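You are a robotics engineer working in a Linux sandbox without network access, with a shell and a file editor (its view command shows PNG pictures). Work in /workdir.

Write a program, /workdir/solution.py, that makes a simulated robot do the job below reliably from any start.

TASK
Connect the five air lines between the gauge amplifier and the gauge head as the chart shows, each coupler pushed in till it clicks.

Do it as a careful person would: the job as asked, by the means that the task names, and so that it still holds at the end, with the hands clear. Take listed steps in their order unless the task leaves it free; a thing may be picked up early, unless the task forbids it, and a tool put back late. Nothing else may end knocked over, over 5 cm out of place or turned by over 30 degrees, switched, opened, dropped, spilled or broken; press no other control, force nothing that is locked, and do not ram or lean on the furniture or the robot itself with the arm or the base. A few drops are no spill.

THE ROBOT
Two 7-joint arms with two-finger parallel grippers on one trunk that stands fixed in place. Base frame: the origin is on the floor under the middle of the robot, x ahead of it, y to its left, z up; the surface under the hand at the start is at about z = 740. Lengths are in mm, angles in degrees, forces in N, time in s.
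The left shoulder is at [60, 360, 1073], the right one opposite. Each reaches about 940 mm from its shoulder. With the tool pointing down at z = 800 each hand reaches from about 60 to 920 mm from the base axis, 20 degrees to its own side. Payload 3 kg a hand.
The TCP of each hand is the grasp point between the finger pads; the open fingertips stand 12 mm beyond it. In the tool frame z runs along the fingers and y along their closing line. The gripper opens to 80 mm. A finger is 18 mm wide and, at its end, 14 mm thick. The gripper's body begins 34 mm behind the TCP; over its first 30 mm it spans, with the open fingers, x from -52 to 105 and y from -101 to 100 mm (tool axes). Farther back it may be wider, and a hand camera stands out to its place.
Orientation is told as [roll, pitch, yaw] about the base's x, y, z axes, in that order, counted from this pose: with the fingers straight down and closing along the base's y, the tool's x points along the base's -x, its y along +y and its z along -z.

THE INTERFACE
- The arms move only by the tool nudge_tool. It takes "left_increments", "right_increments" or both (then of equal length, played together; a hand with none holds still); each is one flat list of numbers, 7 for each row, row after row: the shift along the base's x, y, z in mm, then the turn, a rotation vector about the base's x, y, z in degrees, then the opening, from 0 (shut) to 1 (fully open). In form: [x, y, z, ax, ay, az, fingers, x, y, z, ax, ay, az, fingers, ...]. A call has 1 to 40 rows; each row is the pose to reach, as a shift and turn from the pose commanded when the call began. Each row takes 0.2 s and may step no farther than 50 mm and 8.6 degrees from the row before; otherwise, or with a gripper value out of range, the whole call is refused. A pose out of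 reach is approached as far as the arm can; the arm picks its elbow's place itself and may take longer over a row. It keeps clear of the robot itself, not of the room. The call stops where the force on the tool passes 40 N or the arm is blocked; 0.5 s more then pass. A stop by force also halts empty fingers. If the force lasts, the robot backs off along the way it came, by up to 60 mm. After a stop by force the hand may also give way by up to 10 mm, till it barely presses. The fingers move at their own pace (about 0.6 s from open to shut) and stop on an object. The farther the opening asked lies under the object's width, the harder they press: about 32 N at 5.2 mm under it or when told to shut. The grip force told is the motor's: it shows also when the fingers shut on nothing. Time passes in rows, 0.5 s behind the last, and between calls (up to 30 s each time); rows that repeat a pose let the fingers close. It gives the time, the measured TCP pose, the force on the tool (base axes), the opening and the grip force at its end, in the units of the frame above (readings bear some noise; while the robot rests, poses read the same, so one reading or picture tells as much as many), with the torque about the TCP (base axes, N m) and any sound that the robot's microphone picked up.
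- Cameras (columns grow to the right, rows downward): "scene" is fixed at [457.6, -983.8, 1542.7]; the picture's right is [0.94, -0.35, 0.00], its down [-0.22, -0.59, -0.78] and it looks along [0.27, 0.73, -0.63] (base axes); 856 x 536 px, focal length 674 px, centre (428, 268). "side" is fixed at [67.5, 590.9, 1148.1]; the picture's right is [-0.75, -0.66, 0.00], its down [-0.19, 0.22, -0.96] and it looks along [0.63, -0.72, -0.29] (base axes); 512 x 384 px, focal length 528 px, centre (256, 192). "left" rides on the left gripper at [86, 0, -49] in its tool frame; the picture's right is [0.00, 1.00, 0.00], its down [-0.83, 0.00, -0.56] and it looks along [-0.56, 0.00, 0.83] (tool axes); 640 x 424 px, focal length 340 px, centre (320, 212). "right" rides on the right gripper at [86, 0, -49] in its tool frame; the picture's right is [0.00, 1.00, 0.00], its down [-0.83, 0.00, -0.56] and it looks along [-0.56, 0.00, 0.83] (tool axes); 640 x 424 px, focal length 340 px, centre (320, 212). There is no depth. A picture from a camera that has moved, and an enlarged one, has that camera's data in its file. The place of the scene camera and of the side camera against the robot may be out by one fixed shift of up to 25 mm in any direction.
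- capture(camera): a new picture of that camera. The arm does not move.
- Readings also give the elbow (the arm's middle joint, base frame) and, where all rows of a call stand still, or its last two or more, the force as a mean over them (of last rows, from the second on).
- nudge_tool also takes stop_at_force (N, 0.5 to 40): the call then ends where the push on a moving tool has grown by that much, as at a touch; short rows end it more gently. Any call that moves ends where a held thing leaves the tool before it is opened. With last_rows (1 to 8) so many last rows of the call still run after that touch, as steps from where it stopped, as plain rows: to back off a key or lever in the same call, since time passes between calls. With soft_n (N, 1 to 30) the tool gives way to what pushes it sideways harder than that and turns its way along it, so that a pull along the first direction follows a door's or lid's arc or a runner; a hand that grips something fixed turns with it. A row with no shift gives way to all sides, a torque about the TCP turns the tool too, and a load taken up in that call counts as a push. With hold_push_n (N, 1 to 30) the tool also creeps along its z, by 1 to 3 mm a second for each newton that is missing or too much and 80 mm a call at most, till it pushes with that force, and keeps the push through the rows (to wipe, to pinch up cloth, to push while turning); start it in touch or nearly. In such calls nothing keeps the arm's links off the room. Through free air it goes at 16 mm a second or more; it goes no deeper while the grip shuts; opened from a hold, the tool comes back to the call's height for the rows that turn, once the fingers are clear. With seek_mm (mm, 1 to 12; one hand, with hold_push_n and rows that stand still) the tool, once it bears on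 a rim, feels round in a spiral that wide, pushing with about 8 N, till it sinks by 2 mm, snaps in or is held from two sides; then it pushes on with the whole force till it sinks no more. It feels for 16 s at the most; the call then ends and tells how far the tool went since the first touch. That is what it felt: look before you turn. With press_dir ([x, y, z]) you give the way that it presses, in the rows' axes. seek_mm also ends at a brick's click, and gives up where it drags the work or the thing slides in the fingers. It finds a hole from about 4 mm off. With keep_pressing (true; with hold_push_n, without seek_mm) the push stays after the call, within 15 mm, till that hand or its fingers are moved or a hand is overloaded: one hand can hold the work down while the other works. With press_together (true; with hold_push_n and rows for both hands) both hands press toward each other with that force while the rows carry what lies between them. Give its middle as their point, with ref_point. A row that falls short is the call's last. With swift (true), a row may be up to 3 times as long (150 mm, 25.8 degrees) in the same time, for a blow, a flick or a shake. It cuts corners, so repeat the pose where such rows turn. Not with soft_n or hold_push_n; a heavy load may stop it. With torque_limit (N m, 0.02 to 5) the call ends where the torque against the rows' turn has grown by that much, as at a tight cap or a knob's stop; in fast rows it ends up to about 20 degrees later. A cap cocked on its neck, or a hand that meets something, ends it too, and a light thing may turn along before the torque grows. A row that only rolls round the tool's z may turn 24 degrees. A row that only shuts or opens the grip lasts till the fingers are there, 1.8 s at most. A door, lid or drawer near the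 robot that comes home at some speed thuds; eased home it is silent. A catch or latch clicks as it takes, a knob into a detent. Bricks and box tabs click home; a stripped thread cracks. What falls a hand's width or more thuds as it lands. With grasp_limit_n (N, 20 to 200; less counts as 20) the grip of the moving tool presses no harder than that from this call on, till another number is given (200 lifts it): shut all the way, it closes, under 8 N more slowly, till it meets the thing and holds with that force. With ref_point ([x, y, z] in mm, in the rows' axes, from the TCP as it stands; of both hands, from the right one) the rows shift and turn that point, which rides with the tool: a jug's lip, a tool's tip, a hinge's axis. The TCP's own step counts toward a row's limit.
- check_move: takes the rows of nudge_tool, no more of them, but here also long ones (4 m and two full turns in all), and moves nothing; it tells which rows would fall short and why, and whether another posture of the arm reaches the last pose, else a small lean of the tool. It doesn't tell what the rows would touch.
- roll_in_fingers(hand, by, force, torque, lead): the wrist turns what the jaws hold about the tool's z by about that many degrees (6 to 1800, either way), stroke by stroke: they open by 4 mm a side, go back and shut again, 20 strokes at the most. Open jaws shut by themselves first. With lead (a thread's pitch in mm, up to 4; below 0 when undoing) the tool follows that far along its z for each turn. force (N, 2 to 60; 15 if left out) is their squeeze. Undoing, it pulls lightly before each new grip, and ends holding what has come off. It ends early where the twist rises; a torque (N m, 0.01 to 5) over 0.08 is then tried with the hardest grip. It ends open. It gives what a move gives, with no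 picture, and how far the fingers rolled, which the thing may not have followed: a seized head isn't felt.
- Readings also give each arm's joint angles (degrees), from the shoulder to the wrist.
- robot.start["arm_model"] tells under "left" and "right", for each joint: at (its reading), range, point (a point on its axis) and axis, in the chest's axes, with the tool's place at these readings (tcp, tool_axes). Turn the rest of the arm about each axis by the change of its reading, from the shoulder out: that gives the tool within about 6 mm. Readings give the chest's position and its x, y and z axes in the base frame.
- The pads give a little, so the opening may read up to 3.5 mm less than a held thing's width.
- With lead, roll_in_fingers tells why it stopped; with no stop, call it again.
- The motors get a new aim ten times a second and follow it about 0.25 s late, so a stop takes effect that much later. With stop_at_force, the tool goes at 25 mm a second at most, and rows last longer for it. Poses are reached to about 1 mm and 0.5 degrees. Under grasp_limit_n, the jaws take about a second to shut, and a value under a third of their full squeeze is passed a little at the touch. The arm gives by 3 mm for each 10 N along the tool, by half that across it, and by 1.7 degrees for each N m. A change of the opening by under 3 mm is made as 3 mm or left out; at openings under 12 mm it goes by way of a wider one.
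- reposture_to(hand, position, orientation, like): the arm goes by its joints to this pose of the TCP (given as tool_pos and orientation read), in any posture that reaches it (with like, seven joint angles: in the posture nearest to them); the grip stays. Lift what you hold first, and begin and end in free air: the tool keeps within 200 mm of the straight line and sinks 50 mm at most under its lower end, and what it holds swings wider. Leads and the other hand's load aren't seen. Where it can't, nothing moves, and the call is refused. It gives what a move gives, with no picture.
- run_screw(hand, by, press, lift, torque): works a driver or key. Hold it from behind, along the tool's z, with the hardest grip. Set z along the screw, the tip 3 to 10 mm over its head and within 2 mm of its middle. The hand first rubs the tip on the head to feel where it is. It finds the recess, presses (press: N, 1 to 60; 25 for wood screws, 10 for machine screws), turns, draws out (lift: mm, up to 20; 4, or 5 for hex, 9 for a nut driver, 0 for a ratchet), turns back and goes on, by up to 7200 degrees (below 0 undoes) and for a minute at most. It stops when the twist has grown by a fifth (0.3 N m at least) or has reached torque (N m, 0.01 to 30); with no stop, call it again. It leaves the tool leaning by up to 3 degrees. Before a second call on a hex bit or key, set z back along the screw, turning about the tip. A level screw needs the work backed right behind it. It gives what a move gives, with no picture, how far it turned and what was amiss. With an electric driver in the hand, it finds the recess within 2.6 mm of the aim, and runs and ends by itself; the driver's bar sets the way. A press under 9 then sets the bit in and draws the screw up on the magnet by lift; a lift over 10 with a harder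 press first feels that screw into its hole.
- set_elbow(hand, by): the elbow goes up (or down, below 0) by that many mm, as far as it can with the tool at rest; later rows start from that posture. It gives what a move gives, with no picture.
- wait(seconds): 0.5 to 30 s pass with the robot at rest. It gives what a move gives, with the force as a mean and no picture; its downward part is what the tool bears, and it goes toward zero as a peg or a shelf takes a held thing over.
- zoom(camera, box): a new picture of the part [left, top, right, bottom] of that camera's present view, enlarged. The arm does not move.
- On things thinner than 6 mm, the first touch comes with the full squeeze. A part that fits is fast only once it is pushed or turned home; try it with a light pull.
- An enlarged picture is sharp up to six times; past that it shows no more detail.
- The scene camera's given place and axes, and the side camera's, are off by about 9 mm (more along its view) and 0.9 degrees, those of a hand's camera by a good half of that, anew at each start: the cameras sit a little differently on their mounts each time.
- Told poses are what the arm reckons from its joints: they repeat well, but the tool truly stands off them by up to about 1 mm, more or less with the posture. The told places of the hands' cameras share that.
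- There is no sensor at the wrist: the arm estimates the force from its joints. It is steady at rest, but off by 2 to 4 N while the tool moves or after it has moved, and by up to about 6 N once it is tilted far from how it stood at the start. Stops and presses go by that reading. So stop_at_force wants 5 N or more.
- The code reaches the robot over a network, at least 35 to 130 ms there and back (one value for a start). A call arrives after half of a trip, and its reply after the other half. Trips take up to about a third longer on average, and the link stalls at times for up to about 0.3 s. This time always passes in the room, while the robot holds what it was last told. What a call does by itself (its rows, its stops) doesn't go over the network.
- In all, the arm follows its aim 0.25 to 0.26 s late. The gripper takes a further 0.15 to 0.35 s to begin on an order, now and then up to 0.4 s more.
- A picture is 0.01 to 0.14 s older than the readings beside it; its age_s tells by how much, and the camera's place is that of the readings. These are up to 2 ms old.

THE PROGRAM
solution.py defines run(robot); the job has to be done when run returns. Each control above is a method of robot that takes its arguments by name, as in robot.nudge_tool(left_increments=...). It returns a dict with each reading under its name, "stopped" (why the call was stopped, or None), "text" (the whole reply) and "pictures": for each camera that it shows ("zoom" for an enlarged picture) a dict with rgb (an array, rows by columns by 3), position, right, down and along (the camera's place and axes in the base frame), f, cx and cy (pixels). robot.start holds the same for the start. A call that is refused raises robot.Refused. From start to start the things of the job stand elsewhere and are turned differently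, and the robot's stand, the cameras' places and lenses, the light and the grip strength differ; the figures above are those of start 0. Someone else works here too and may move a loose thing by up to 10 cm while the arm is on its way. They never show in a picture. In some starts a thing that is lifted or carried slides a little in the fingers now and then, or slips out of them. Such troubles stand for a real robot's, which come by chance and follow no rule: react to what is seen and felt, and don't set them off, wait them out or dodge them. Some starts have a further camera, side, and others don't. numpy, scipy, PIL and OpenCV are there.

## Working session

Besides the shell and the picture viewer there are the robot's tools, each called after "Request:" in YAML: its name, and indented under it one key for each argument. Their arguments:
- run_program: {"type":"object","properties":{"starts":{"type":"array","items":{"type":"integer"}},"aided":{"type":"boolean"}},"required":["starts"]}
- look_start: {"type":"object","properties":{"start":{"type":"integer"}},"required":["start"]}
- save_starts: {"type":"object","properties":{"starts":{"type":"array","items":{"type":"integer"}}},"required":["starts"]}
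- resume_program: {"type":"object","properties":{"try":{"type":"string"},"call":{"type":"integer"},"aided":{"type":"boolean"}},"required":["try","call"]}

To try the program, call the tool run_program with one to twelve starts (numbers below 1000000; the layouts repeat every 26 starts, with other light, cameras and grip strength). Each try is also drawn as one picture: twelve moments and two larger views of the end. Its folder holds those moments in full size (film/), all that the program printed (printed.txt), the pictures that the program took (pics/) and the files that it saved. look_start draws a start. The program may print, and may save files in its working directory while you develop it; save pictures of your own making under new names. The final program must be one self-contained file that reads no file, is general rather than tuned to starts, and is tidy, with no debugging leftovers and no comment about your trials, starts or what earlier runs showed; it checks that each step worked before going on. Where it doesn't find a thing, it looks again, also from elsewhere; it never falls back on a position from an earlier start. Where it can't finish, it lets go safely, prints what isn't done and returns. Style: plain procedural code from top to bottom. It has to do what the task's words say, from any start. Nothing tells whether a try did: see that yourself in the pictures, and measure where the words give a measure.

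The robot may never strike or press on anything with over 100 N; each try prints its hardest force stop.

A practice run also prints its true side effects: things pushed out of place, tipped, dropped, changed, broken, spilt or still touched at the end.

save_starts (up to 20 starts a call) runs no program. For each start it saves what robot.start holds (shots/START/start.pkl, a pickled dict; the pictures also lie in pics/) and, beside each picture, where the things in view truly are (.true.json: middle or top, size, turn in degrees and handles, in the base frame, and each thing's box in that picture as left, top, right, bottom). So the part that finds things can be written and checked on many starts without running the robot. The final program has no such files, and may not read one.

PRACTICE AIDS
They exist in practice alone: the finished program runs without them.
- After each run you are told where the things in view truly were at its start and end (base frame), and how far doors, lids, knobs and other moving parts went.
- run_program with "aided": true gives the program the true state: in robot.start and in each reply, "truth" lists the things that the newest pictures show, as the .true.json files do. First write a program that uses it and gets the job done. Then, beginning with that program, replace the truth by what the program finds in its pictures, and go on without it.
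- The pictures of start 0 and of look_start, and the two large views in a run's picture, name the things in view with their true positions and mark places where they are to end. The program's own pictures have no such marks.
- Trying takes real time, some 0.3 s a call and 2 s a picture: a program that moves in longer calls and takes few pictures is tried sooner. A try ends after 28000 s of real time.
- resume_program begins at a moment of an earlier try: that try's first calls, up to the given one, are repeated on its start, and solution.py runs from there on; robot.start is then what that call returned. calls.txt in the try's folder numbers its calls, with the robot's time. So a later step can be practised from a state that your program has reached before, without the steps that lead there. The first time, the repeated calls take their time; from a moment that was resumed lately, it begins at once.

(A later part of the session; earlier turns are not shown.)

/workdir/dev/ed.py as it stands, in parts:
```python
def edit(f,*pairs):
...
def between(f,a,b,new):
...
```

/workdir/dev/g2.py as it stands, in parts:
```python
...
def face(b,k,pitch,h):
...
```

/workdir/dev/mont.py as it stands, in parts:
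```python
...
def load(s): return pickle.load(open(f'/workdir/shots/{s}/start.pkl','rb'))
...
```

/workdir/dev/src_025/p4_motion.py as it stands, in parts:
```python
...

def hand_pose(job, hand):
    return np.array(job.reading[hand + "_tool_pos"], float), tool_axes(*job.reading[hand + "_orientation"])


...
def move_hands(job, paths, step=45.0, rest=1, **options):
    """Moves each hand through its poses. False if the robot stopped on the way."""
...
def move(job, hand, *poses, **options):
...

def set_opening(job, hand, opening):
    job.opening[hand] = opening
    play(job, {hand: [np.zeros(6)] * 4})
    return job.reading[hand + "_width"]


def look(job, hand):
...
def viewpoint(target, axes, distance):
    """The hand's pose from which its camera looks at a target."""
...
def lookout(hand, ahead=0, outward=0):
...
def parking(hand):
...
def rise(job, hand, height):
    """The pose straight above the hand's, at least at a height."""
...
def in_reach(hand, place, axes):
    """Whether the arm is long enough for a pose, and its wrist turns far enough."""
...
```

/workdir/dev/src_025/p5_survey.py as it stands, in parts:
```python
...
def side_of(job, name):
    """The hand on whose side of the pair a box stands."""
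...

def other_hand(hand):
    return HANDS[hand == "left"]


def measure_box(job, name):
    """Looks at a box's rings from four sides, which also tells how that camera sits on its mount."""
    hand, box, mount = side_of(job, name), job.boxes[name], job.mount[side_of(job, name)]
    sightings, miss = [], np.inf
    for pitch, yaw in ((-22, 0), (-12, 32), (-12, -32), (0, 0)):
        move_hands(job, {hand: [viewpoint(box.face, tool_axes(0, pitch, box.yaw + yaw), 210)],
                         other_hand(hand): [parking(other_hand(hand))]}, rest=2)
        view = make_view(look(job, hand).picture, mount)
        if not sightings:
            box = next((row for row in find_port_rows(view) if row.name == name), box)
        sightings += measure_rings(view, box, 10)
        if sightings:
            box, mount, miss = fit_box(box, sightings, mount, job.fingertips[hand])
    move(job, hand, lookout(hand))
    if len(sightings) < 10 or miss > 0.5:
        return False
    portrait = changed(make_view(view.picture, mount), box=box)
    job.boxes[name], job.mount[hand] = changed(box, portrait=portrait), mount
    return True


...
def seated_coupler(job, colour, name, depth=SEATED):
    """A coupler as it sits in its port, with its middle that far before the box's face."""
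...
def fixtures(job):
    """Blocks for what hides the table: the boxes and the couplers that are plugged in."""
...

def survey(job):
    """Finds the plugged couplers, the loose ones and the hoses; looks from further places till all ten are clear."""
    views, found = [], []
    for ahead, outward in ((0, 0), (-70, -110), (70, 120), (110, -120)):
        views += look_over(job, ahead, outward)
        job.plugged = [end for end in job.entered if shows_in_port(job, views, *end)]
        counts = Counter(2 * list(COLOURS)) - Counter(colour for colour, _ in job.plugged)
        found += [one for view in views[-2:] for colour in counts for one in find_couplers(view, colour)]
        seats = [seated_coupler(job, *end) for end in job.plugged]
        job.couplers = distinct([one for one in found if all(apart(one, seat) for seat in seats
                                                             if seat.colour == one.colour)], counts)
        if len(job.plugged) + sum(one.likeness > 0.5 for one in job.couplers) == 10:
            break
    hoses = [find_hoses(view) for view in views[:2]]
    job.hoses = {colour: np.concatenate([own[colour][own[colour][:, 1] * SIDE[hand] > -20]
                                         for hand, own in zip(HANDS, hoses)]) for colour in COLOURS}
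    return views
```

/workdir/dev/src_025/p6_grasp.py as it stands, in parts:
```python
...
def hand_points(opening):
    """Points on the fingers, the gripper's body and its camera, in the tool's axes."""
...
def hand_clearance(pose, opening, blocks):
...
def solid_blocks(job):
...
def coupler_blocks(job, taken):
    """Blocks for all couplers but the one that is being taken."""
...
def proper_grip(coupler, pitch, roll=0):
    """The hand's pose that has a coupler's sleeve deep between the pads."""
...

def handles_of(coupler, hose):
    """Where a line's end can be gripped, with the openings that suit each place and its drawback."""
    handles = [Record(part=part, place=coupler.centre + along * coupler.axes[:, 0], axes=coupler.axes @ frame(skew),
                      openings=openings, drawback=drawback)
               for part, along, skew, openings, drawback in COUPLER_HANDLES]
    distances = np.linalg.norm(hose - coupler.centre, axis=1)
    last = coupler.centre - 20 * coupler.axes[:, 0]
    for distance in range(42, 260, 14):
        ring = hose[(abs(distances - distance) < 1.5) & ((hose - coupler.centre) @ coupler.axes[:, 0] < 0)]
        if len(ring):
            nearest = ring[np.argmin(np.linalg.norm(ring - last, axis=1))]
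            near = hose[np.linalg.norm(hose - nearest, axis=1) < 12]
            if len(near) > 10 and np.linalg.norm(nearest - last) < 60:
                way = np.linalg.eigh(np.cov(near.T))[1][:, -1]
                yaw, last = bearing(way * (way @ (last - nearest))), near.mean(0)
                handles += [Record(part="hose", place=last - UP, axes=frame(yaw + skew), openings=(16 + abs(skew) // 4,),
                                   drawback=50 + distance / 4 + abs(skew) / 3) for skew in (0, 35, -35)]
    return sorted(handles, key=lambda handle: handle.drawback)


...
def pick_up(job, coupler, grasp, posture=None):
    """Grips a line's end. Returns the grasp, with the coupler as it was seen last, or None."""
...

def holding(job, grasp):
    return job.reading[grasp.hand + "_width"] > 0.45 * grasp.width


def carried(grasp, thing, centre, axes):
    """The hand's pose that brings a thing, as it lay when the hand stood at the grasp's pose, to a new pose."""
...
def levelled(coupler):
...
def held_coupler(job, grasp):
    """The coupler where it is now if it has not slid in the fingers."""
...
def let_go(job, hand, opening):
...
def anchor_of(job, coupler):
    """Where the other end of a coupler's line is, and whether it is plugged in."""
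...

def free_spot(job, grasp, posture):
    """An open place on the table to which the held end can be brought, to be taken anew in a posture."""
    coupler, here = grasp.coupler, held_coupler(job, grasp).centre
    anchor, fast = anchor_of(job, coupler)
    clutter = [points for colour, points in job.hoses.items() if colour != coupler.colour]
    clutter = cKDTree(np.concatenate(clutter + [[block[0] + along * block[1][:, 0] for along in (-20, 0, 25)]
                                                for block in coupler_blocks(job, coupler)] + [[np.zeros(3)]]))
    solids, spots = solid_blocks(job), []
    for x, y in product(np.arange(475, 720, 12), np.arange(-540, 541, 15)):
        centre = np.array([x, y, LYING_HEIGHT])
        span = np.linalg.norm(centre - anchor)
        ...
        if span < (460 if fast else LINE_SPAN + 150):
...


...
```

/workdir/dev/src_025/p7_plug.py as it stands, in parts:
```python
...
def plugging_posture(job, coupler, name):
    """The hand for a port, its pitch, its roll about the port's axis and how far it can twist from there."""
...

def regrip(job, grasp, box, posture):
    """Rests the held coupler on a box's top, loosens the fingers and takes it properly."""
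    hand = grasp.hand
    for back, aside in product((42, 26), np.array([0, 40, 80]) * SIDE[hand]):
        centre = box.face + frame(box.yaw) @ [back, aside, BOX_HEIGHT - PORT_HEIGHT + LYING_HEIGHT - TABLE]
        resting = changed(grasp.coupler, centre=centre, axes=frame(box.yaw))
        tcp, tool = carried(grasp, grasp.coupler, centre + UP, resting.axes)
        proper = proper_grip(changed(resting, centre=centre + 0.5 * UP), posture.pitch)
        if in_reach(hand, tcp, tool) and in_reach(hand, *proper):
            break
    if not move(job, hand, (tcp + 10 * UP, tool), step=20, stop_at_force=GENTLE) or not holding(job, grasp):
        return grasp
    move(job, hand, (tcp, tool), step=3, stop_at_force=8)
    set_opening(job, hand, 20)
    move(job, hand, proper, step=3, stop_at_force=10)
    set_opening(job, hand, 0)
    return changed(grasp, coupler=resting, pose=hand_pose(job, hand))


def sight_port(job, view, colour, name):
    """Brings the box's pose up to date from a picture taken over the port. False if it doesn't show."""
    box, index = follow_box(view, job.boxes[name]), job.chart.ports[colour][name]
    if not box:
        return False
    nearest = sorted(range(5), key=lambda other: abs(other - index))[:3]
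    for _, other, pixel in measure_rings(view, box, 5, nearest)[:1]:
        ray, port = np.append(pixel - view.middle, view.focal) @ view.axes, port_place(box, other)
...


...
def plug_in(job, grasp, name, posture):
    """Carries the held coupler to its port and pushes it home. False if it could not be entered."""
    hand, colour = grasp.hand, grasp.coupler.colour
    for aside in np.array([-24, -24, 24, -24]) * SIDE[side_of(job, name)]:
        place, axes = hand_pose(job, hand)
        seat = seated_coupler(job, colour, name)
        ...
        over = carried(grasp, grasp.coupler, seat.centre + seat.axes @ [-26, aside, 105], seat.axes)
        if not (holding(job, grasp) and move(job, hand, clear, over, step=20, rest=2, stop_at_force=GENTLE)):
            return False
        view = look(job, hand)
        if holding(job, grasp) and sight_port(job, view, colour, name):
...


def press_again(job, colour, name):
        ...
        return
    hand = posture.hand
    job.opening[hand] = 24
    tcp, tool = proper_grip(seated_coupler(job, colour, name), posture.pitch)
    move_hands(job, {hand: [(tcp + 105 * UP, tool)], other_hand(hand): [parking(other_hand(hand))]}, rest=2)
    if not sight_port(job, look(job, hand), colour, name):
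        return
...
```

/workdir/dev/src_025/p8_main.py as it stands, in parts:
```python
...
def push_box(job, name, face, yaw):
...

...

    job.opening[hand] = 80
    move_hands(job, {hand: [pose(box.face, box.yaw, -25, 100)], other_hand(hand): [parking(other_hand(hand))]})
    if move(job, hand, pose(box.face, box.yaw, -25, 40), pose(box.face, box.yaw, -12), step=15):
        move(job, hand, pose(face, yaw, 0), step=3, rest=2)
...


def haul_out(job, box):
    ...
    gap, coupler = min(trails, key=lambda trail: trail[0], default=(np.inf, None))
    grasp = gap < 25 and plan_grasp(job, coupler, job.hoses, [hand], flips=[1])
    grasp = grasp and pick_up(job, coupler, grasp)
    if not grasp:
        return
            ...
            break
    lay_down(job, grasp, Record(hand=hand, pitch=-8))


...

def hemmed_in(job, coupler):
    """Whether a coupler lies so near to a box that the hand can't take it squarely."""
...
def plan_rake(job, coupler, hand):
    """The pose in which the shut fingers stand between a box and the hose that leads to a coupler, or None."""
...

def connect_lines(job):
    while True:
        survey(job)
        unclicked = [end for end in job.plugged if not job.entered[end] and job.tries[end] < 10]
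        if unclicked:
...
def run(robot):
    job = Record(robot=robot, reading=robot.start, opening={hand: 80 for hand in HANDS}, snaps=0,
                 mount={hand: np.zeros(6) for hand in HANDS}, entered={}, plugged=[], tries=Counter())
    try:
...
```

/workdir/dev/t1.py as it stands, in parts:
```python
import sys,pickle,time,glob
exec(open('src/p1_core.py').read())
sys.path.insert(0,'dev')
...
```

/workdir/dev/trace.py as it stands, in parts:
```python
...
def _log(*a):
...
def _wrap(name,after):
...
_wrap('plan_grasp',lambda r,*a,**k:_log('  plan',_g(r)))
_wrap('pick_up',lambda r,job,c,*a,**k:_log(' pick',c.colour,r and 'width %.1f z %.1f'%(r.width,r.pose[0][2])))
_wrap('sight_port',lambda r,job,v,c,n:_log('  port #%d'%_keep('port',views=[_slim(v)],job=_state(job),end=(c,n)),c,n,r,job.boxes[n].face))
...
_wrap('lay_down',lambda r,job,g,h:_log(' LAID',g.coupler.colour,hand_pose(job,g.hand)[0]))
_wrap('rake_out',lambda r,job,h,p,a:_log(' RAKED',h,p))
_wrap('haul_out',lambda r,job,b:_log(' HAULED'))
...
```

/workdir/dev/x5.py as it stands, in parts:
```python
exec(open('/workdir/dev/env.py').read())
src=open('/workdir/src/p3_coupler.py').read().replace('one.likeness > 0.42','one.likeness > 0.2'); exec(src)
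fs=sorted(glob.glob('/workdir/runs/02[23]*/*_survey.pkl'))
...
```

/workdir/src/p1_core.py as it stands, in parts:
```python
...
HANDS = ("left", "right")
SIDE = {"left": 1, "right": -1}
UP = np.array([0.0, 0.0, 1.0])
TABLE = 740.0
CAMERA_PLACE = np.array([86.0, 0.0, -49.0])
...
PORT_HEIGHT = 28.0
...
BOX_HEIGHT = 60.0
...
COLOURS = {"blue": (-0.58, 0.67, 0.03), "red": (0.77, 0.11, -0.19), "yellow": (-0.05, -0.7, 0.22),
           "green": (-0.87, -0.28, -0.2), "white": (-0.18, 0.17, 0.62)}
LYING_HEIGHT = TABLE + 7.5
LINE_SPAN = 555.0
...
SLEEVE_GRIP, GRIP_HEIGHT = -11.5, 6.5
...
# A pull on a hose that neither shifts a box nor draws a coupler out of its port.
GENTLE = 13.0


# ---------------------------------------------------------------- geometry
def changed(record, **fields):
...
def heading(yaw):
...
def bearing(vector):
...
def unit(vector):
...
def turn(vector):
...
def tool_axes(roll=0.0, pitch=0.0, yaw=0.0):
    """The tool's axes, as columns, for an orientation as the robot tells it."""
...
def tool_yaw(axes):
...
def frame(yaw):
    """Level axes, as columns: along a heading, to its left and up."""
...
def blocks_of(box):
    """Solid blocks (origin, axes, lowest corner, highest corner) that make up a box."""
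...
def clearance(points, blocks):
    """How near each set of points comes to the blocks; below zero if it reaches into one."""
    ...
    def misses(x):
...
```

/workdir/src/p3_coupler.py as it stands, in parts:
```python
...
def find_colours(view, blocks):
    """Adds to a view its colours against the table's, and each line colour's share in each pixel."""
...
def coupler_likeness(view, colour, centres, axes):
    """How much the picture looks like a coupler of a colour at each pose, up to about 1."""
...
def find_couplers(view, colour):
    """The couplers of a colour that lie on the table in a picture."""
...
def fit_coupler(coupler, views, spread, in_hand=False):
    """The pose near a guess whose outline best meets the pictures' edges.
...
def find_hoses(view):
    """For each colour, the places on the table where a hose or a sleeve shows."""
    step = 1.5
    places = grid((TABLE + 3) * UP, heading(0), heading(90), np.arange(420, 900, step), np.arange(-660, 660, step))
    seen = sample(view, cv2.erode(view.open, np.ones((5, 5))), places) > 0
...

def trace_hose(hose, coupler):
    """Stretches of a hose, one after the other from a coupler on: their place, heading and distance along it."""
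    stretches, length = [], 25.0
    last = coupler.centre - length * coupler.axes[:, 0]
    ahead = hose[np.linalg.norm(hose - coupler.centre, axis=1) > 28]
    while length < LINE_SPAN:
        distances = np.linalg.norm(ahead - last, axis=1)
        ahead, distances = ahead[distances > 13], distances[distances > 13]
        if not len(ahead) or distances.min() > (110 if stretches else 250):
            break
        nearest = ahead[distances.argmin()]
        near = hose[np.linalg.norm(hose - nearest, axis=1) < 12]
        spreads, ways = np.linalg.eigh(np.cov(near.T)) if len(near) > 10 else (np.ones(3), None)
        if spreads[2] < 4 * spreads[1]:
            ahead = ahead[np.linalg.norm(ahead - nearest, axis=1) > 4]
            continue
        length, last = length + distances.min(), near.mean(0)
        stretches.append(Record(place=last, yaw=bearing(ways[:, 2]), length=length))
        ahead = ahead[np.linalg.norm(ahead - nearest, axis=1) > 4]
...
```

View /workdir/dev/v/s1.png

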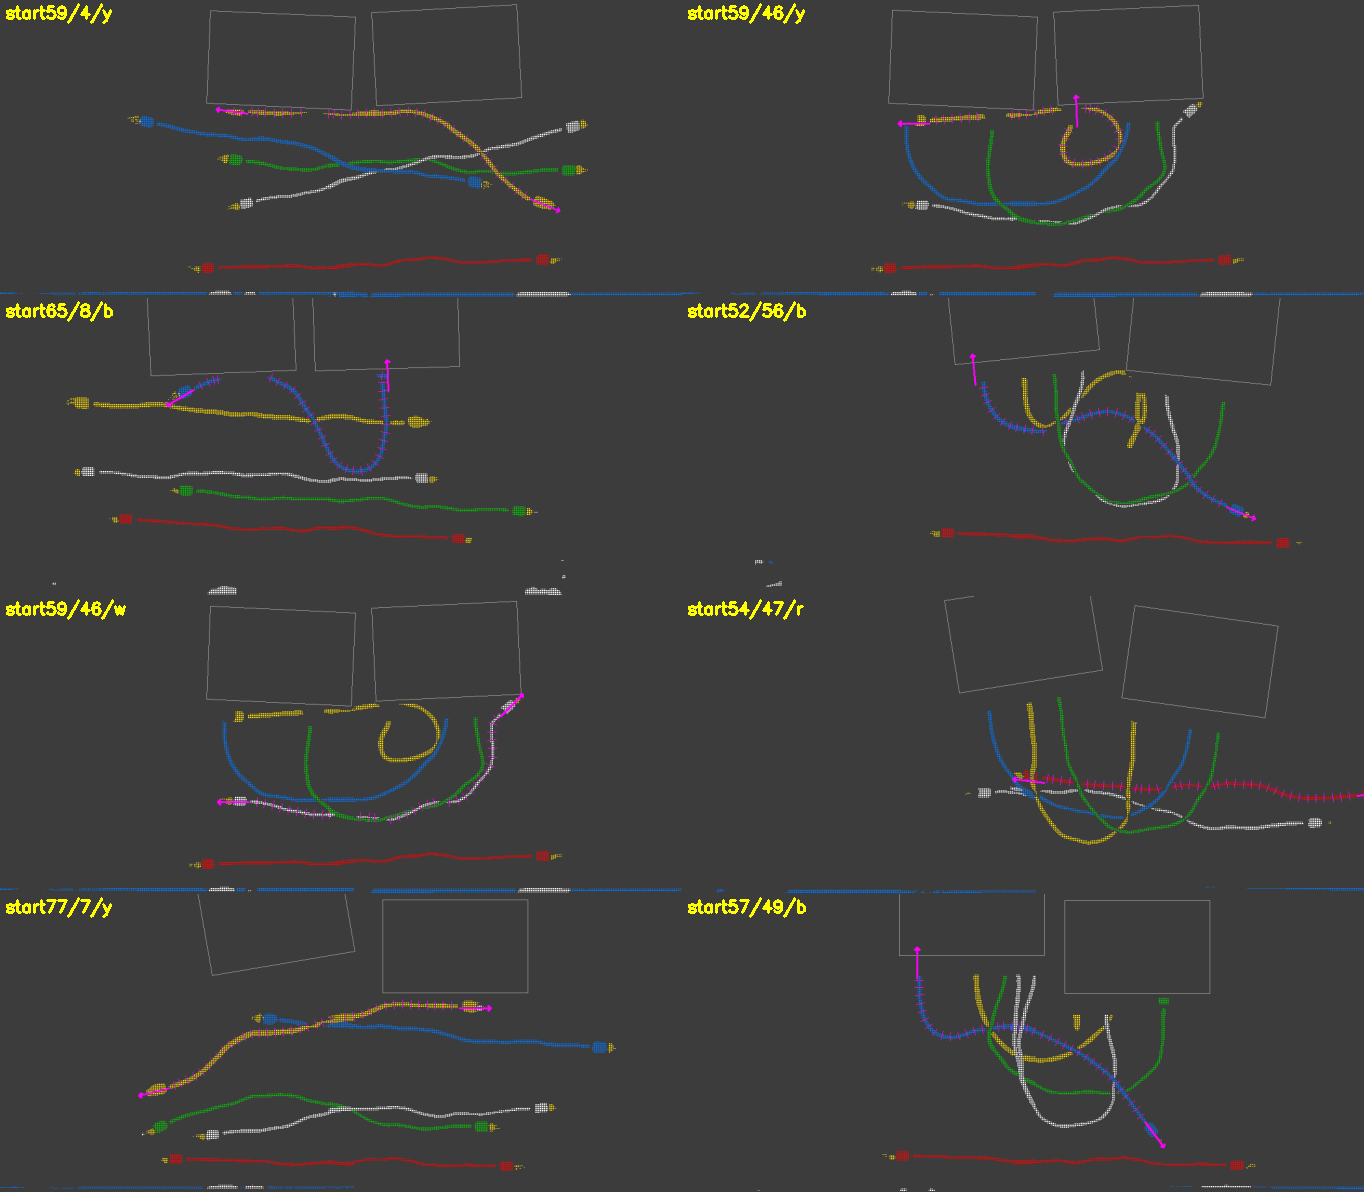

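```bash
cd /workdir && cat > /tmp/e.py <<'E'
exec(open('/workdir/dev/ed.py').read())
edit('p3_coupler.py',("np.arange(420, 900, step), np.arange(-660, 660, step))","np.arange(442, 900, step), np.arange(-660, 660, step))"))
between('p3_coupler.py',"def trace_hose",None,'''def trace_hose(hose, coupler):
    """Stretches of a hose, one after the other from a coupler on: their place, heading and distance along it."""
    stretches, length = [], 25.0
    last = coupler.centre - length * coupler.axes[:, 0]
    ahead = hose[np.linalg.norm(hose - coupler.centre, axis=1) > 28]
    while len(ahead) and length < LINE_SPAN:
        nearest = ahead[np.linalg.norm(ahead - last, axis=1).argmin()]
        if np.linalg.norm(nearest - last) > (110 if stretches else 250):
            break
        near = hose[np.linalg.norm(hose - nearest, axis=1) < 12]
        spreads, ways = np.linalg.eigh((near - near.mean(0)).T @ (near - near.mean(0)))
        slender = len(near) > 10 and spreads[2] > 4 * spreads[1]
        if slender:
            length, last = length + np.linalg.norm(near.mean(0) - last), near.mean(0)
            stretches.append(Record(place=last, yaw=bearing(ways[:, 2]), length=length))
        ahead = ahead[np.linalg.norm(ahead - nearest, axis=1) > (13 if slender else 4)]
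    return stretches
''')
between('p6_grasp.py',"def handles_of","def holding",'''def coupler_handles(coupler):
    """Where a coupler can be gripped, with the openings that suit each place and its drawback."""
    return [Record(part=part, place=coupler.centre + along * coupler.axes[:, 0], axes=coupler.axes @ frame(skew),
                   openings=openings, drawback=drawback)
            for part, along, slant, openings, drawback in COUPLER_HANDLES for skew in {slant, -slant}]


def hose_handles(stretches):
    return [Record(part="hose", place=stretch.place - UP, axes=frame(stretch.yaw + skew), length=stretch.length,
                   openings=(16 + abs(skew) // 4,), drawback=stretch.length / 4 + abs(skew) / 3)
            for stretch in stretches if stretch.length < 440 for skew in (0, 35, -35)]


def plan_grasp(job, coupler, handles, hoses, hands, posture=None, flips=(0, 1), like=None):
    """The best grip on one of the handles that keeps the hand off everything else, or None.

    A grip is direct if it lets the coupler be taken to its port, where the hand is to stand in the posture given.
    A plan that replaces one like it keeps the hand turned about the same way.
    """
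    solids, others = solid_blocks(job), coupler_blocks(job, coupler)
    foreign = np.concatenate([points for colour, points in hoses.items() if colour != coupler.colour])
    pitches = (0, -8, 12, 20) + ((posture.pitch,) if posture else ())
    best = None
    for handle in sorted(handles, key=lambda handle: handle.drawback):
        if best and best.cost <= handle.drawback:
            break
        along, aside, _ = abs((foreign - handle.place) @ handle.axes).T
        across = np.sum((along < 12) & (aside < 6)) > 3 and handle.place[2] < LYING_HEIGHT + 2
        for opening, roll, pitch, flip, hand in product(handle.openings, (0, 6, -6, 11, -11, 16, -16, 21, -21),
                                                        pitches, flips, hands):
            beside = np.sum((along < 12) & (aside < opening / 2 + 16)) > 3
            rolled = handle.axes @ turn([roll, 0, 0])
            tool = rolled @ tool_axes(0, pitch, 180 * flip)
            points = hand_points(opening) @ tool.T
            lowest = TABLE + (4.6 if beside else 0.8)
            height = max(GRIP_HEIGHT, (lowest - handle.place[2] - points[:, 2].min()) / rolled[2, 2])
            direct = bool(posture) and hand == posture.hand and pitch <= 0 and not flip
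            cost = (handle.drawback + 50 * across + abs(roll) + 2 * (height - GRIP_HEIGHT) + 8 * flip
                    + (6 * (pitch != posture.pitch) if direct else job.detour + abs(pitch) / 8)
                    + 3 * (opening != handle.openings[0]) + 5 * (hand != hands[0]))
            if height > (11.4 if handle.part == "hose" else 13.5) or (best and best.cost <= cost):
                continue
            if like and abs(tool_yaw(tool) - tool_yaw(like.pose[1])) > 85:
                continue
            tcp = handle.place + height * rolled[:, 2]
            if in_reach(hand, tcp, tool) and clearance(tcp + points, solids) > 4 and clearance(tcp + points, others) > 3:
                best = Record(hand=hand, pose=(tcp, tool), opening=opening, handle=handle, direct=direct,
                              coupler=changed(coupler, axes=rolled), cost=cost)
    return best


def look_down(job, grasp):
    """A picture from straight above the place that the hand is to grip."""
    hand, axes = grasp.hand, tool_axes(0, 22, tool_yaw(grasp.pose[1]))
    above = grasp.handle.place * [1, 1, 0] + (TABLE + 250) * UP - axes @ CAMERA_PLACE
    while not in_reach(hand, above, axes) and np.linalg.norm(above - lookout(hand)[0]) > 30:
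        above = above + 20 * unit(lookout(hand)[0] - above)
    job.opening[hand] = grasp.opening
    move_alone(job, hand, rise(job, hand, 900), (above, axes), rest=2)
    return find_colours(look(job, hand), fixtures(job))


def hover(job, grasp):
    """Brings the open fingers to just above the place of a grasp. False if there is none or the way is barred."""
    if not grasp:
        return False
    job.opening[grasp.hand] = grasp.opening
    tcp, tool = grasp.pose
    return move(job, grasp.hand, (tcp + 110 * UP, tool), (tcp + 35 * UP, tool), rest=2)


def close_on(job, grasp, thinnest, thickest):
    """Lowers the hand and shuts it. Returns the grasp as it came out, or None if it holds no such thing."""
    hand, (tcp, tool) = grasp.hand, grasp.pose
    job.opening[hand] = grasp.opening
    move(job, hand, (tcp + 22 * UP, tool))
    move(job, hand, (tcp, tool), step=4, stop_at_force=10)
    width = set_opening(job, hand, 0) if hand_pose(job, hand)[0][2] < tcp[2] + 4 else 0
    if thinnest < width < thickest:
        return changed(grasp, pose=hand_pose(job, hand), width=width)
    let_go(job, hand, grasp.opening)
    return None


def pick_coupler(job, coupler, grasp, posture=None):
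    """Grips a coupler. Returns the grasp, with the coupler as it was seen last, or None."""
    views = [look_down(job, grasp)]
    near = [one for one in find_couplers(views[0], coupler.colour) if np.linalg.norm(one.centre - coupler.centre) < 25]
    if not near:
        return None
    coupler = fit_coupler(max(near, key=lambda one: one.likeness), views, [2, 2, 0.5, 1, 6])
    hoses = find_hoses(views[0])
    grasp = plan_grasp(job, coupler, coupler_handles(coupler), hoses, [grasp.hand], posture, like=grasp)
    if not hover(job, grasp):
        return None
    views.append(find_colours(look(job, grasp.hand), fixtures(job)))
    coupler = fit_coupler(coupler, views, [1.5, 1.5, 3, 4, 3])
    if coupler_likeness(views[1], coupler.colour, coupler.centre[None], coupler.axes[None])[0] < 0.1:
        return None
    grasp = plan_grasp(job, coupler, coupler_handles(coupler), hoses, [grasp.hand], posture, like=grasp)
    return grasp and close_on(job, grasp, 5, 22)


def pick_hose(job, coupler, grasp):
    """Grips the hose of a coupler near the place planned. Returns the grasp, or None."""
    hoses = find_hoses(look_down(job, grasp))
    planned = grasp.handle
    hose = hoses[coupler.colour][np.linalg.norm(hoses[coupler.colour] - planned.place, axis=1) < 70]
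    towards = changed(coupler, centre=planned.place + 100 * unit(coupler.centre - planned.place))
    handles = [changed(handle, length=planned.length) for handle in hose_handles(trace_hose(hose, towards))]
    grasp = plan_grasp(job, coupler, handles, hoses, [grasp.hand], like=grasp)
    return close_on(job, grasp, 1.2, 6) if hover(job, grasp) else None


''')
between('p6_grasp.py',"def free_spot",None,'''def crowding(job, coupler):
    """A function that tells how badly a coupler with the given middle and heading would lie among the others."""
    hoses = [points for colour, points in job.hoses.items() if colour != coupler.colour]
    couplers = [origin + np.outer((-20, 0, 25), axes[:, 0]) for origin, axes, _, _ in coupler_blocks(job, coupler)]
    clutter = cKDTree(np.concatenate(hoses + couplers + [np.zeros((1, 3))]))

    def cost(centre, way):
        room = clutter.query(centre + np.outer((-20, -10, 10), way))[0].min()
        return 5 * max(42 - room, 0) + 0.75 * max(500 - centre[0], 0)

    return cost


def free_spot(job, grasp, posture):
    """The hand's pose that lays the held coupler in an open place, to be taken anew in a posture; or None."""
    coupler, here = grasp.coupler, held_coupler(job, grasp).centre
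    anchor, fast = anchor_of(job, coupler)
    solids, crowded, spots = solid_blocks(job), crowding(job, coupler), []
    for x, y in product(np.arange(475, 720, 12), np.arange(-540, 541, 15)):
        centre = np.array([x, y, LYING_HEIGHT])
        span, slant = np.linalg.norm(centre - anchor), abs(bearing(centre - anchor))
        yaw = np.clip(slant, 70, 85) * np.sign(y - anchor[1])
        if span < (460 if fast else LINE_SPAN + 150):
            cost = (np.linalg.norm(centre - here) / 4 + crowded(centre, heading(yaw)) + 3 * max(slant - 105, 0)
                    + abs(span - (435 if fast else LINE_SPAN - 10)) / 3 + max(span - LINE_SPAN, 0))
            spots.append((cost, Record(centre=centre, axes=frame(yaw))))
    for _, spot in sorted(spots, key=lambda entry: entry[0]):
        now, then = carried(grasp, levelled(coupler), spot.centre, spot.axes), proper_grip(spot, posture.pitch)
        if (abs(tool_yaw(now[1]) - tool_yaw(grasp.pose[1])) < 150 and in_reach(grasp.hand, *now)
                and in_reach(posture.hand, *then) and hand_clearance(now, 26, solids) > 10
                and hand_clearance(then, 26, solids) > 15):
            return now
    return None


def towing_spot(job, grasp, coupler):
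    """The hand's pose that pulls the held hose so that its coupler trails into the open, or None."""
    (tcp, tool), (anchor, fast) = grasp.pose, anchor_of(job, coupler)
    trail = (grasp.handle.length + np.linalg.norm(coupler.centre - tcp)) / 2
    tether = max(np.linalg.norm(anchor - tcp), LINE_SPAN - 110 - grasp.handle.length) + (10 if fast else 200)
    solids, crowded, spots = solid_blocks(job), crowding(job, coupler), []
    for x, y in product(np.arange(465, 660, 15), np.arange(-540, 541, 20)):
        place = np.array([x, y, tcp[2]])
        way, span = unit(coupler.centre - place), np.linalg.norm(coupler.centre - place)
        centre = place + min(trail, span) * way
        if np.linalg.norm(anchor - place) < tether and in_reach(grasp.hand, place, tool):
            cost = (4 * max(125 - clearance(centre[None], solids), 0) + crowded(centre, way) / 2
                    + 4 * max(trail + 50 - span, 0) + np.linalg.norm(place - tcp) / 2)
            spots += [(cost, (place, tool))] * int(hand_clearance((place, tool), 26, solids) > 6)
    return min(spots, key=lambda entry: entry[0])[1] if spots else None


def lay_down(job, grasp, spot):
    """Puts the held part down at a pose of the hand or, if its hose is caught, where it lay; then lets go of it."""
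    hand, height = grasp.hand, 22 if grasp.handle.part == "hose" else 30
    for tcp, tool in (spot or grasp.pose, grasp.pose):
        place, axes = hand_pose(job, hand)
        level = max(tcp[2] + height, place[2]) * UP
        lifted = place * [1, 1, 0] + level + 10 * unit((tcp - place) * [1, 1, 0] + 0.01)
        path = (lifted, axes), (tcp * [1, 1, 0] + level, tool), (tcp + height * UP, tool)
        if move(job, hand, *path, step=20, stop_at_force=GENTLE) or not holding(job, grasp):
            break
    place, axes = hand_pose(job, hand)
    if holding(job, grasp):
        move(job, hand, (place + (tcp[2] + 1 - place[2]) * UP, axes), step=5, stop_at_force=10)
    let_go(job, hand, grasp.opening)
''')
edit('p4_motion.py',('''def set_opening''','''def move_alone(job, hand, *poses, **options):
    """Moves a hand through its poses while the other one gets out of its way."""
    return move_hands(job, {hand: poses, other_hand(hand): [parking(other_hand(hand))]}, **options)


def set_opening'''),
('''def hand_pose(job''','''def other_hand(hand):
    return HANDS[hand == "left"]


def hand_pose(job'''))
edit('p5_survey.py',('''def other_hand(hand):
    return HANDS[hand == "left"]


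''',''),
('''        move_hands(job, {hand: [viewpoint(box.face, tool_axes(0, pitch, box.yaw + yaw), 210)],
                         other_hand(hand): [parking(other_hand(hand))]}, rest=2)''','''        move_alone(job, hand, viewpoint(box.face, tool_axes(0, pitch, box.yaw + yaw), 210), rest=2)'''),
('''                                         for hand, own in zip(HANDS, hoses)]) for colour in COLOURS}
    return views
''','''                                         for hand, own in zip(HANDS, hoses)]) for colour in COLOURS}
    job.couplers += hidden_couplers(job)
    return views
'''),
('''def survey(job):''','''def hidden_couplers(job):
    """Guesses at the couplers that don't show: each is where its hose, traced from the other end, leaves off."""
    known, guesses = job.couplers + [seated_coupler(job, *end) for end in job.plugged], []
    for colour in COLOURS:
        ends = [one for one in known if one.colour == colour]
        stretches = trace_hose(job.hoses[colour], ends[0]) if len(ends) == 1 else []
        if len(stretches) > 1:
            way = unit(stretches[-1].place - stretches[-2].place)
            centre = (stretches[-1].place + 35 * way) * [1, 1, 0] + LYING_HEIGHT * UP
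            guesses.append(Record(colour=colour, centre=centre, axes=frame(bearing(way)), likeness=0))
    return guesses


def survey(job):'''))
between('p7_plug.py',"def regrip","def sight_port",'''def regrip(job, grasp, box, posture):
    """Rests the held coupler on a box's top, loosens the fingers and takes it properly."""
    hand, ahead = grasp.hand, heading(box.yaw)
    for back, aside in product((42, 30), np.array([0, 40, 80]) * SIDE[hand]):
        centre = box.face + frame(box.yaw) @ [back, aside, BOX_HEIGHT - PORT_HEIGHT + LYING_HEIGHT - TABLE]
        resting = changed(grasp.coupler, centre=centre, axes=frame(box.yaw))
        tcp, tool = carried(grasp, grasp.coupler, centre + UP, resting.axes)
        beyond = tcp + 10 * ahead + 10 * UP, tool
        proper = proper_grip(changed(resting, centre=centre + 0.5 * UP), posture.pitch)
        if in_reach(hand, *beyond) and in_reach(hand, *proper) and hand_clearance(beyond, 16, blocks_of(box)[1:]) > 5:
            break
    if not move(job, hand, beyond, step=20, stop_at_force=GENTLE) or not holding(job, grasp):
        return grasp
    move(job, hand, (tcp + 6 * UP, tool), (tcp, tool), step=3, stop_at_force=8)
    set_opening(job, hand, 20)
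    move(job, hand, proper, step=3, stop_at_force=10)
    views = [look(job, hand)]
    fits = [fit_coupler(changed(resting, centre=centre - slid * ahead), views, [3, 1.5, 0.5, 1.5, 3], in_hand=True)
            for slid in (0, 11, 22)]
    slid = (centre - max(fits, key=lambda fit: fit.contrast).centre) @ ahead
    move(job, hand, (proper[0] - slid * ahead, proper[1]), step=3, stop_at_force=10)
    set_opening(job, hand, 0)
    return changed(grasp, coupler=changed(resting, centre=centre - slid * ahead), pose=hand_pose(job, hand))


''')
edit('p7_plug.py',('''    for aside in np.array([-24, -24, 24, -24]) * SIDE[side_of(job, name)]:
''','''    for attempt, aside in enumerate(np.array([-24, -24, 24, -24, 0]) * SIDE[side_of(job, name)]):
'''),
('''        if not (holding(job, grasp) and move(job, hand, clear, over, step=20, rest=2, stop_at_force=GENTLE)):
            return False
''','''        arrived = holding(job, grasp) and move(job, hand, clear, over, step=20, rest=2, stop_at_force=GENTLE)
        if not arrived or attempt == 4:
            break
'''),
('''    move_hands(job, {hand: [(tcp + 105 * UP, tool)], other_hand(hand): [parking(other_hand(hand))]}, rest=2)
''','''    move_alone(job, hand, (tcp + 105 * UP, tool), rest=2)
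'''),
('''    hand = posture.hand
    job.opening[hand] = 24
''','''    hand, posture = posture.hand, changed(posture, twist=0.6 * posture.twist)
    job.opening[hand] = 24
'''))
edit('p8_main.py',('''    move_hands(job, {hand: [pose(box.face, box.yaw, -25, 100)], other_hand(hand): [parking(other_hand(hand))]})
''','''    move_alone(job, hand, pose(box.face, box.yaw, -25, 100))
'''),
('''    grasp = gap < 25 and plan_grasp(job, coupler, job.hoses, [hand], flips=[1])
    grasp = grasp and pick_up(job, coupler, grasp)
''','''    grasp = gap < 25 and plan_grasp(job, coupler, coupler_handles(coupler), job.hoses, [hand], flips=[1])
    grasp = grasp and pick_coupler(job, coupler, grasp)
'''),
("    lay_down(job, grasp, Record(hand=hand, pitch=-8))","    lay_down(job, grasp, free_spot(job, grasp, Record(hand=hand, pitch=-8)))"),
("entered={}, plugged=[], tries=Counter())","entered={}, plugged=[], tries=Counter(), misses=Counter(),\n                 detour=30)"))
between('p8_main.py',"def hemmed_in","def connect_lines",'''def plan_rake(job, coupler, stretches, hands):
    """The first stretch of a hose behind which the shut fingers can stand before a box, with their pose; or None."""
    solids, others = solid_blocks(job), coupler_blocks(job, coupler)
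    for stretch, hand in product(stretches, hands):
        box = min(job.boxes.values(), key=lambda box: clearance(stretch.place[None], blocks_of(box)))
        pose = stretch.place * [1, 1, 0] + 13 * heading(box.yaw) + (TABLE + 14.8) * UP, tool_axes(0, -15, box.yaw)
        if (abs(heading(stretch.yaw) @ heading(box.yaw)) < 0.5 and clearance(stretch.place[None], solids) < 100
                and in_reach(hand, *pose) and hand_clearance(pose, 0, solids + others) > 3):
            return Record(hand=hand, pose=pose, length=stretch.length)
    return None


def rake_out(job, rake):
    """Sweeps a hose that lies too near to a box to be gripped toward the robot."""
    hand, (tcp, tool) = rake.hand, rake.pose
    job.opening[hand] = 0
    move_alone(job, hand, (tcp + 150 * UP, tool))
    if move(job, hand, (tcp + 70 * UP, tool)):
        move(job, hand, (tcp, tool), step=5, stop_at_force=10)
        move(job, hand, (tcp + 85 * unit(tool[:, 0] * [1, 1, 0]), tool), step=5, stop_at_force=GENTLE)
    let_go(job, hand, 4)


def bring_out(job, coupler, skip):
    """Draws a coupler that can't be gripped into the open by its hose, leaving out so many of its first stretches."""
    stretches = trace_hose(job.hoses[coupler.colour], coupler)[skip:]
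    hands = sorted(HANDS, key=lambda hand: -SIDE[hand] * coupler.centre[1])
    rake = plan_rake(job, coupler, stretches, hands)
    grasp = plan_grasp(job, coupler, hose_handles(stretches), job.hoses, hands)
    if rake and not (grasp and grasp.handle.length < 1.6 * rake.length + 30):
        rake_out(job, rake)
    elif grasp := grasp and pick_hose(job, coupler, grasp):
        lay_down(job, grasp, towing_spot(job, grasp, coupler))


def next_end(job):
    """The loose coupler that is best taken next and the box that it is to go to, or None.

    A line that is begun is finished first; then the space before the boxes is cleared, the nearest coupler first.
    """
    ends = []
    for colour in COLOURS:
        names = sorted((name for name in job.boxes if (colour, name) not in job.plugged),
                       key=lambda name: job.boxes[name].face[1])
        loose = sorted((one for one in job.couplers if one.colour == colour), key=lambda one: one.centre[1])
        begun = len(names) == 1
        if len(loose) < len(names):
            names = [names[int(one.axes[1, 0] > 0)] for one in loose]
        for coupler, name in zip(loose, names):
            tries, gap = job.tries[colour, name], min(clearance(coupler.centre[None], solid_blocks(job)), 125)
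            nearness = max(one.centre[0] for one in loose) + 0.1 * coupler.centre[0] - 3 * gap
            if tries < MOST_TRIES:
                ends.append((1000 * begun + 400 * (tries > 0) + nearness - 1500 * (tries // 5), coupler, name))
    return max(ends, key=lambda end: end[0])[1:] if ends else None


def work_on(job, coupler, name):
    """Plugs a coupler in, or else moves it to where it can be taken better."""
    end = coupler.colour, name
    job.tries[end] += 1
    job.detour = min(20 + 15 * job.tries[end], 60)
    posture = plugging_posture(job, coupler, name)
    hands = posture and coupler.likeness and job.misses[end] % 3 < 2 and [posture.hand, other_hand(posture.hand)]
    grasp = hands and plan_grasp(job, coupler, coupler_handles(coupler), job.hoses, hands, posture)
    if not grasp or (grasp.cost > 100 and job.tries[end] % 3):
        bring_out(job, coupler, 2 * (job.tries[end] // 3))
        job.misses[end] = 0
        return
    grasp = pick_coupler(job, coupler, grasp, posture)
    job.misses[end] = 0 if grasp else job.misses[end] + 1
    if grasp and not (grasp.direct and plug_in(job, grasp, name, posture)):
        lay_down(job, grasp, free_spot(job, grasp, posture))


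''')
edit('p8_main.py',("job.tries[end] < 10]","job.tries[end] < MOST_TRIES + 3]"),("job.misses[end] % 3 < 2","job.misses[end] < 2"))
edit('p1_core.py',("GENTLE = 13.0\n","GENTLE = 13.0\nMOST_TRIES = 15\n"))
s=open('/workdir/dev/trace.py').read()
s=s.replace("_wrap('pick_up',","_wrap('pick_hose',lambda r,job,c,*a,**k:_log(' pick hose',c.colour,r and 'width %.1f at %s s %d'%(r.width,r.pose[0],r.handle.length)))\n_wrap('towing_spot',lambda r,job,g,c:_log(' tow to',r and r[0]))\n_wrap('pick_coupler',")
s=s.replace("lambda r,job,h,p,a:_log(' RAKED',h,p))","lambda r,job,k:_log(' RAKED',k.hand,k.pose[0],round(k.length)))")
s=s.replace("<1400","<1700")
open('/workdir/dev/trace.py','w').write(s)
E
python3 /tmp/e.py && ./mk.sh dev/trace.py && python3 dev/undef.py | grep -v unused | head
cat > dev/c4.py <<'E'
from env import *
# posture availability + what would be done for hemmed couplers, on saved surveys
import collections
C=collections.Counter()
for f in sorted(glob.glob('/workdir/runs/025_*/*_survey.pkl')):
    d=pickle.load(open(f,'rb')); job=Record(**d['job'],detour=35,misses=Counter()); job.reading=d['read']
    job.hoses={c:h[h[:,0]>442] for c,h in job.hoses.items()}
    job.tries=Counter()
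    e=next_end(job)
    if not e: continue
    c,name=e; t=time.time()
    p=plugging_posture(job,c,name); C[p and (p.pitch,p.twist)]+=1
    g=p and plan_grasp(job,c,coupler_handles(c),job.hoses,[p.hand,other_hand(p.hand)],p)
    if not g or g.cost>100:
        S=trace_hose(job.hoses[c.colour],c); hands=sorted(HANDS,key=lambda h:-SIDE[h]*c.centre[1])
        r=plan_rake(job,c,S,hands); h=plan_grasp(job,c,hose_handles(S),job.hoses,hands)
        T=h and towing_spot(job,h,c)
        print(f[18:29],c.colour,c.centre[:2],'gap %.0f'%clearance(c.centre[None],solid_blocks(job)),g and round(g.cost),'rake',r and (r.hand,round(r.length)),'hose',h and (h.hand,round(h.handle.length),h.pose[0][:2],round(h.cost)),'to',T and T[0][:2],'%.1fs'%(time.time()-t))
print(C)
E
python3 dev/c4.py
```

```text
long [889] 1423
start54/001 yellow [ 676.5 -408.5] gap 23 None rake ('right', 70) hose None to None 0.7s
start57/001 blue [ 704.7 -186. ] gap 35 None rake ('right', 237) hose ('left', 432, array([798. , 230.8]), 176) to [645. 480.] 0.9s
start57/002 blue [ 704.7 -186. ] gap 35 None rake ('right', 237) hose ('left', 432, array([797.8, 230.5]), 176) to [645. 480.] 0.9s
start57/003 blue [ 704.7 -186. ] gap 35 None rake ('right', 246) hose None to None 0.8s
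start57/004 blue [ 704.7 -186. ] gap 35 None rake ('right', 245) hose ('left', 429, array([796.9, 227.1]), 175) to [645. 480.] 0.9s
start59/001 yellow [719.9 189.3] gap 12 None rake None hose None to None 0.6s
start59/004 yellow [719.9 175.3] gap 11 None rake None hose ('right', 396, array([ 673.1, -205.3]), 159) to [ 465. -520.] 0.9s
start59/005 yellow [719.9 175.3] gap 11 None rake None hose ('right', 392, array([ 675.3, -202.2]), 158) to [ 465. -500.] 0.9s
start59/006 yellow [718.5 175.5] gap 13 None rake None hose ('right', 396, array([ 673.3, -204.2]), 159) to [ 465. -520.] 0.9s
start59/007 yellow [719.9 175.3] gap 11 None rake None hose ('right', 398, array([ 671.6, -207.1]), 160) to [ 465. -520.] 0.9s
start59/019 yellow [719.9 175.3] gap 11 None rake ('right', 314) hose ('right', 363, array([ 676.1, -175. ]), 151) to [ 465. -480.] 0.8s
start59/020 yellow [719.9 175.3] gap 11 None rake ('right', 310) hose ('right', 361, array([ 677.5, -173.8]), 151) to [ 465. -480.] 0.8s
start59/025 yellow [701.5 177.7] gap 30 None rake ('left', 360) hose ('left', 308, array([680.8, -71.6]), 140) to [ 510. -140.] 0.7s
start59/026 yellow [701.5 177.7] gap 30 None rake ('left', 336) hose ('left', 297, array([668.8, -66.7]), 126) to [ 495. -140.] 0.7s
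start59/028 yellow [701.5 177.7] gap 30 None rake ('left', 335) hose ('left', 296, array([668.9, -66.9]), 126) to [ 495. -140.] 0.7s
start59/084 yellow [703. 180.] gap 29 None rake ('left', 330) hose ('left', 306, array([659.9, -64.8]), 128) to [ 525. -160.] 0.6s
start59/085 yellow [701.2 180.2] gap 31 None rake ('left', 335) hose ('left', 311, array([657., -65.]), 129) to [ 525. -160.] 0.7s
start65/001 blue [743.8 255. ] gap 33 None rake None hose None to None 0.8s
start65/008 blue [738.7 258.7] gap 38 None rake None hose ('left', 214, array([737.4,  66.8]), 117) to [ 570. -100.] 0.7s
start65/009 blue [738.7 258.7] gap 38 None rake None hose ('left', 215, array([736.5,  66.4]), 117) to [ 585. -140.] 0.8s
start65/010 blue [738.7 258.7] gap 38 None rake None hose ('left', 211, array([740.3,  68.8]), 116) to [ 585. -140.] 0.7s
start65/011 blue [738.7 258.7] gap 38 None rake None hose ('left', 214, array([737.7,  67.1]), 117) to [ 585. -140.] 0.8s
start65/012 blue [738.7 258.7] gap 38 None rake None hose ('left', 214, array([736.5,  66.5]), 117) to [ 570. -100.] 0.8s
start65/013 blue [738.7 258.7] gap 38 None rake None hose ('left', 214, array([736.5,  66.7]), 117) to [ 570. -100.] 0.7s
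start65/020 blue [741.6 263.6] gap 34 None rake None hose ('left', 228, array([704. ,  73.5]), 109) to [555. -80.] 0.7s
start65/025 blue [741.6 263.6] gap 35 None rake None hose ('left', 232, array([700. ,  71.5]), 110) to [ 570. -120.] 0.7s
start77/001 yellow [ 709.3 -249. ] gap 31 None rake ('right', 296) hose None to None 0.7s
start77/004 yellow [ 714.5 -221.5] gap 26 None rake ('left', 281) hose None to None 0.6s
start77/007 yellow [ 716. -216.] gap 24 None rake ('right', 177) hose ('right', 165, array([714. , -54.9]), 104) to [510.  40.] 0.7s
start77/008 yellow [ 712.1 -221.3] gap 28 None rake ('right', 182) hose ('right', 170, array([714. , -55.1]), 106) to [510.  40.] 0.7s
start77/010 yellow [ 712.3 -219.8] gap 28 None rake ('right', 179) hose ('right', 167, array([714.4, -56.3]), 105) to [510.  40.] 0.7s
start77/012 yellow [ 716.  -217.5] gap 24 None rake ('right', 173) hose ('left', 395, array([664.7, 166.4]), 155) to [540. 440.] 0.8s
Counter({(-8, 12): 123, (-15, 9): 3, (-15, 12): 3, (-21, 12): 1, (-15, 6): 1})
```

```bash
cd /workdir && cat > /tmp/e.py <<'E'
exec(open('/workdir/dev/ed.py').read())
between('p8_main.py',"def bring_out","def next_end",'''def bring_out(job, coupler, skip):
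    """Draws a coupler that can't be gripped into the open, by its hose or else by its line's other coupler.

    So many of the hose's first stretches are left out.
    """
    stretches = trace_hose(job.hoses[coupler.colour], coupler)[skip:]
    rake = plan_rake(job, coupler, stretches, hands_near(coupler))
    grasp = plan_grasp(job, coupler, hose_handles(stretches), job.hoses, hands_near(coupler))
    twins = [one for one in job.couplers if one.colour == coupler.colour and one is not coupler and one.likeness]
    if rake and not (grasp and grasp.handle.length < 1.6 * rake.length + 30):
        return rake_out(job, rake)
    if grasp:
        grasp, length = pick_hose(job, coupler, grasp), grasp.handle.length
    elif twins:
        grasp = plan_grasp(job, twins[0], coupler_handles(twins[0]), job.hoses, hands_near(twins[0]))
        grasp, length = grasp and pick_coupler(job, twins[0], grasp), LINE_SPAN
    if grasp:
        lay_down(job, grasp, towing_spot(job, grasp, coupler, length))


''')
edit('p8_main.py',("def plan_rake",'''def hands_near(coupler):
    return sorted(HANDS, key=lambda hand: -SIDE[hand] * coupler.centre[1])


def plan_rake'''))
edit('p6_grasp.py',('''def towing_spot(job, grasp, coupler):
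    """The hand's pose that pulls the held hose so that its coupler trails into the open, or None."""''','''def towing_spot(job, grasp, coupler, length):
    """The hand's pose that pulls a line, held at a length from a coupler, so that this trails into the open."""'''),
("(grasp.handle.length + np.linalg.norm(coupler.centre - tcp)) / 2","(length + np.linalg.norm(coupler.centre - tcp)) / 2"),
("LINE_SPAN - 110 - grasp.handle.length) + (10 if fast else 200)","LINE_SPAN - 110 - length) + (10 if fast else 350)"),
('''    planned = grasp.handle
    hose = hoses[coupler.colour][np.linalg.norm(hoses[coupler.colour] - planned.place, axis=1) < 70]
    towards = changed(coupler, centre=planned.place + 100 * unit(coupler.centre - planned.place))
    handles = [changed(handle, length=planned.length) for handle in hose_handles(trace_hose(hose, towards))]
    grasp = plan_grasp(job, coupler, handles, hoses, [grasp.hand], like=grasp)
''','''    place = grasp.handle.place
    hose = hoses[coupler.colour][np.linalg.norm(hoses[coupler.colour] - place, axis=1) < 70]
    stretches = trace_hose(hose, changed(coupler, centre=place + 100 * unit(coupler.centre - place)))
    grasp = plan_grasp(job, coupler, hose_handles(stretches), hoses, [grasp.hand], like=grasp)
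'''))
s=open('/workdir/dev/trace.py').read()
s=s.replace("'width %.1f at %s s %d'%(r.width,r.pose[0],r.handle.length)","'width %.1f at %s'%(r.width,r.pose[0])").replace("lambda r,job,g,c:_log(' tow to',r and r[0])","lambda r,job,g,c,l:_log(' tow to',r and r[0],round(l))")
open('/workdir/dev/trace.py','w').write(s)
E
python3 /tmp/e.py && ./mk.sh dev/trace.py && python3 dev/undef.py | grep -v unused | head; sed -n 889p solution.py
```

```text
long [889] 1434
            if in_reach(hand, tcp, tool) and clearance(tcp + points, solids) > 4 and clearance(tcp + points, others) > 3:
```

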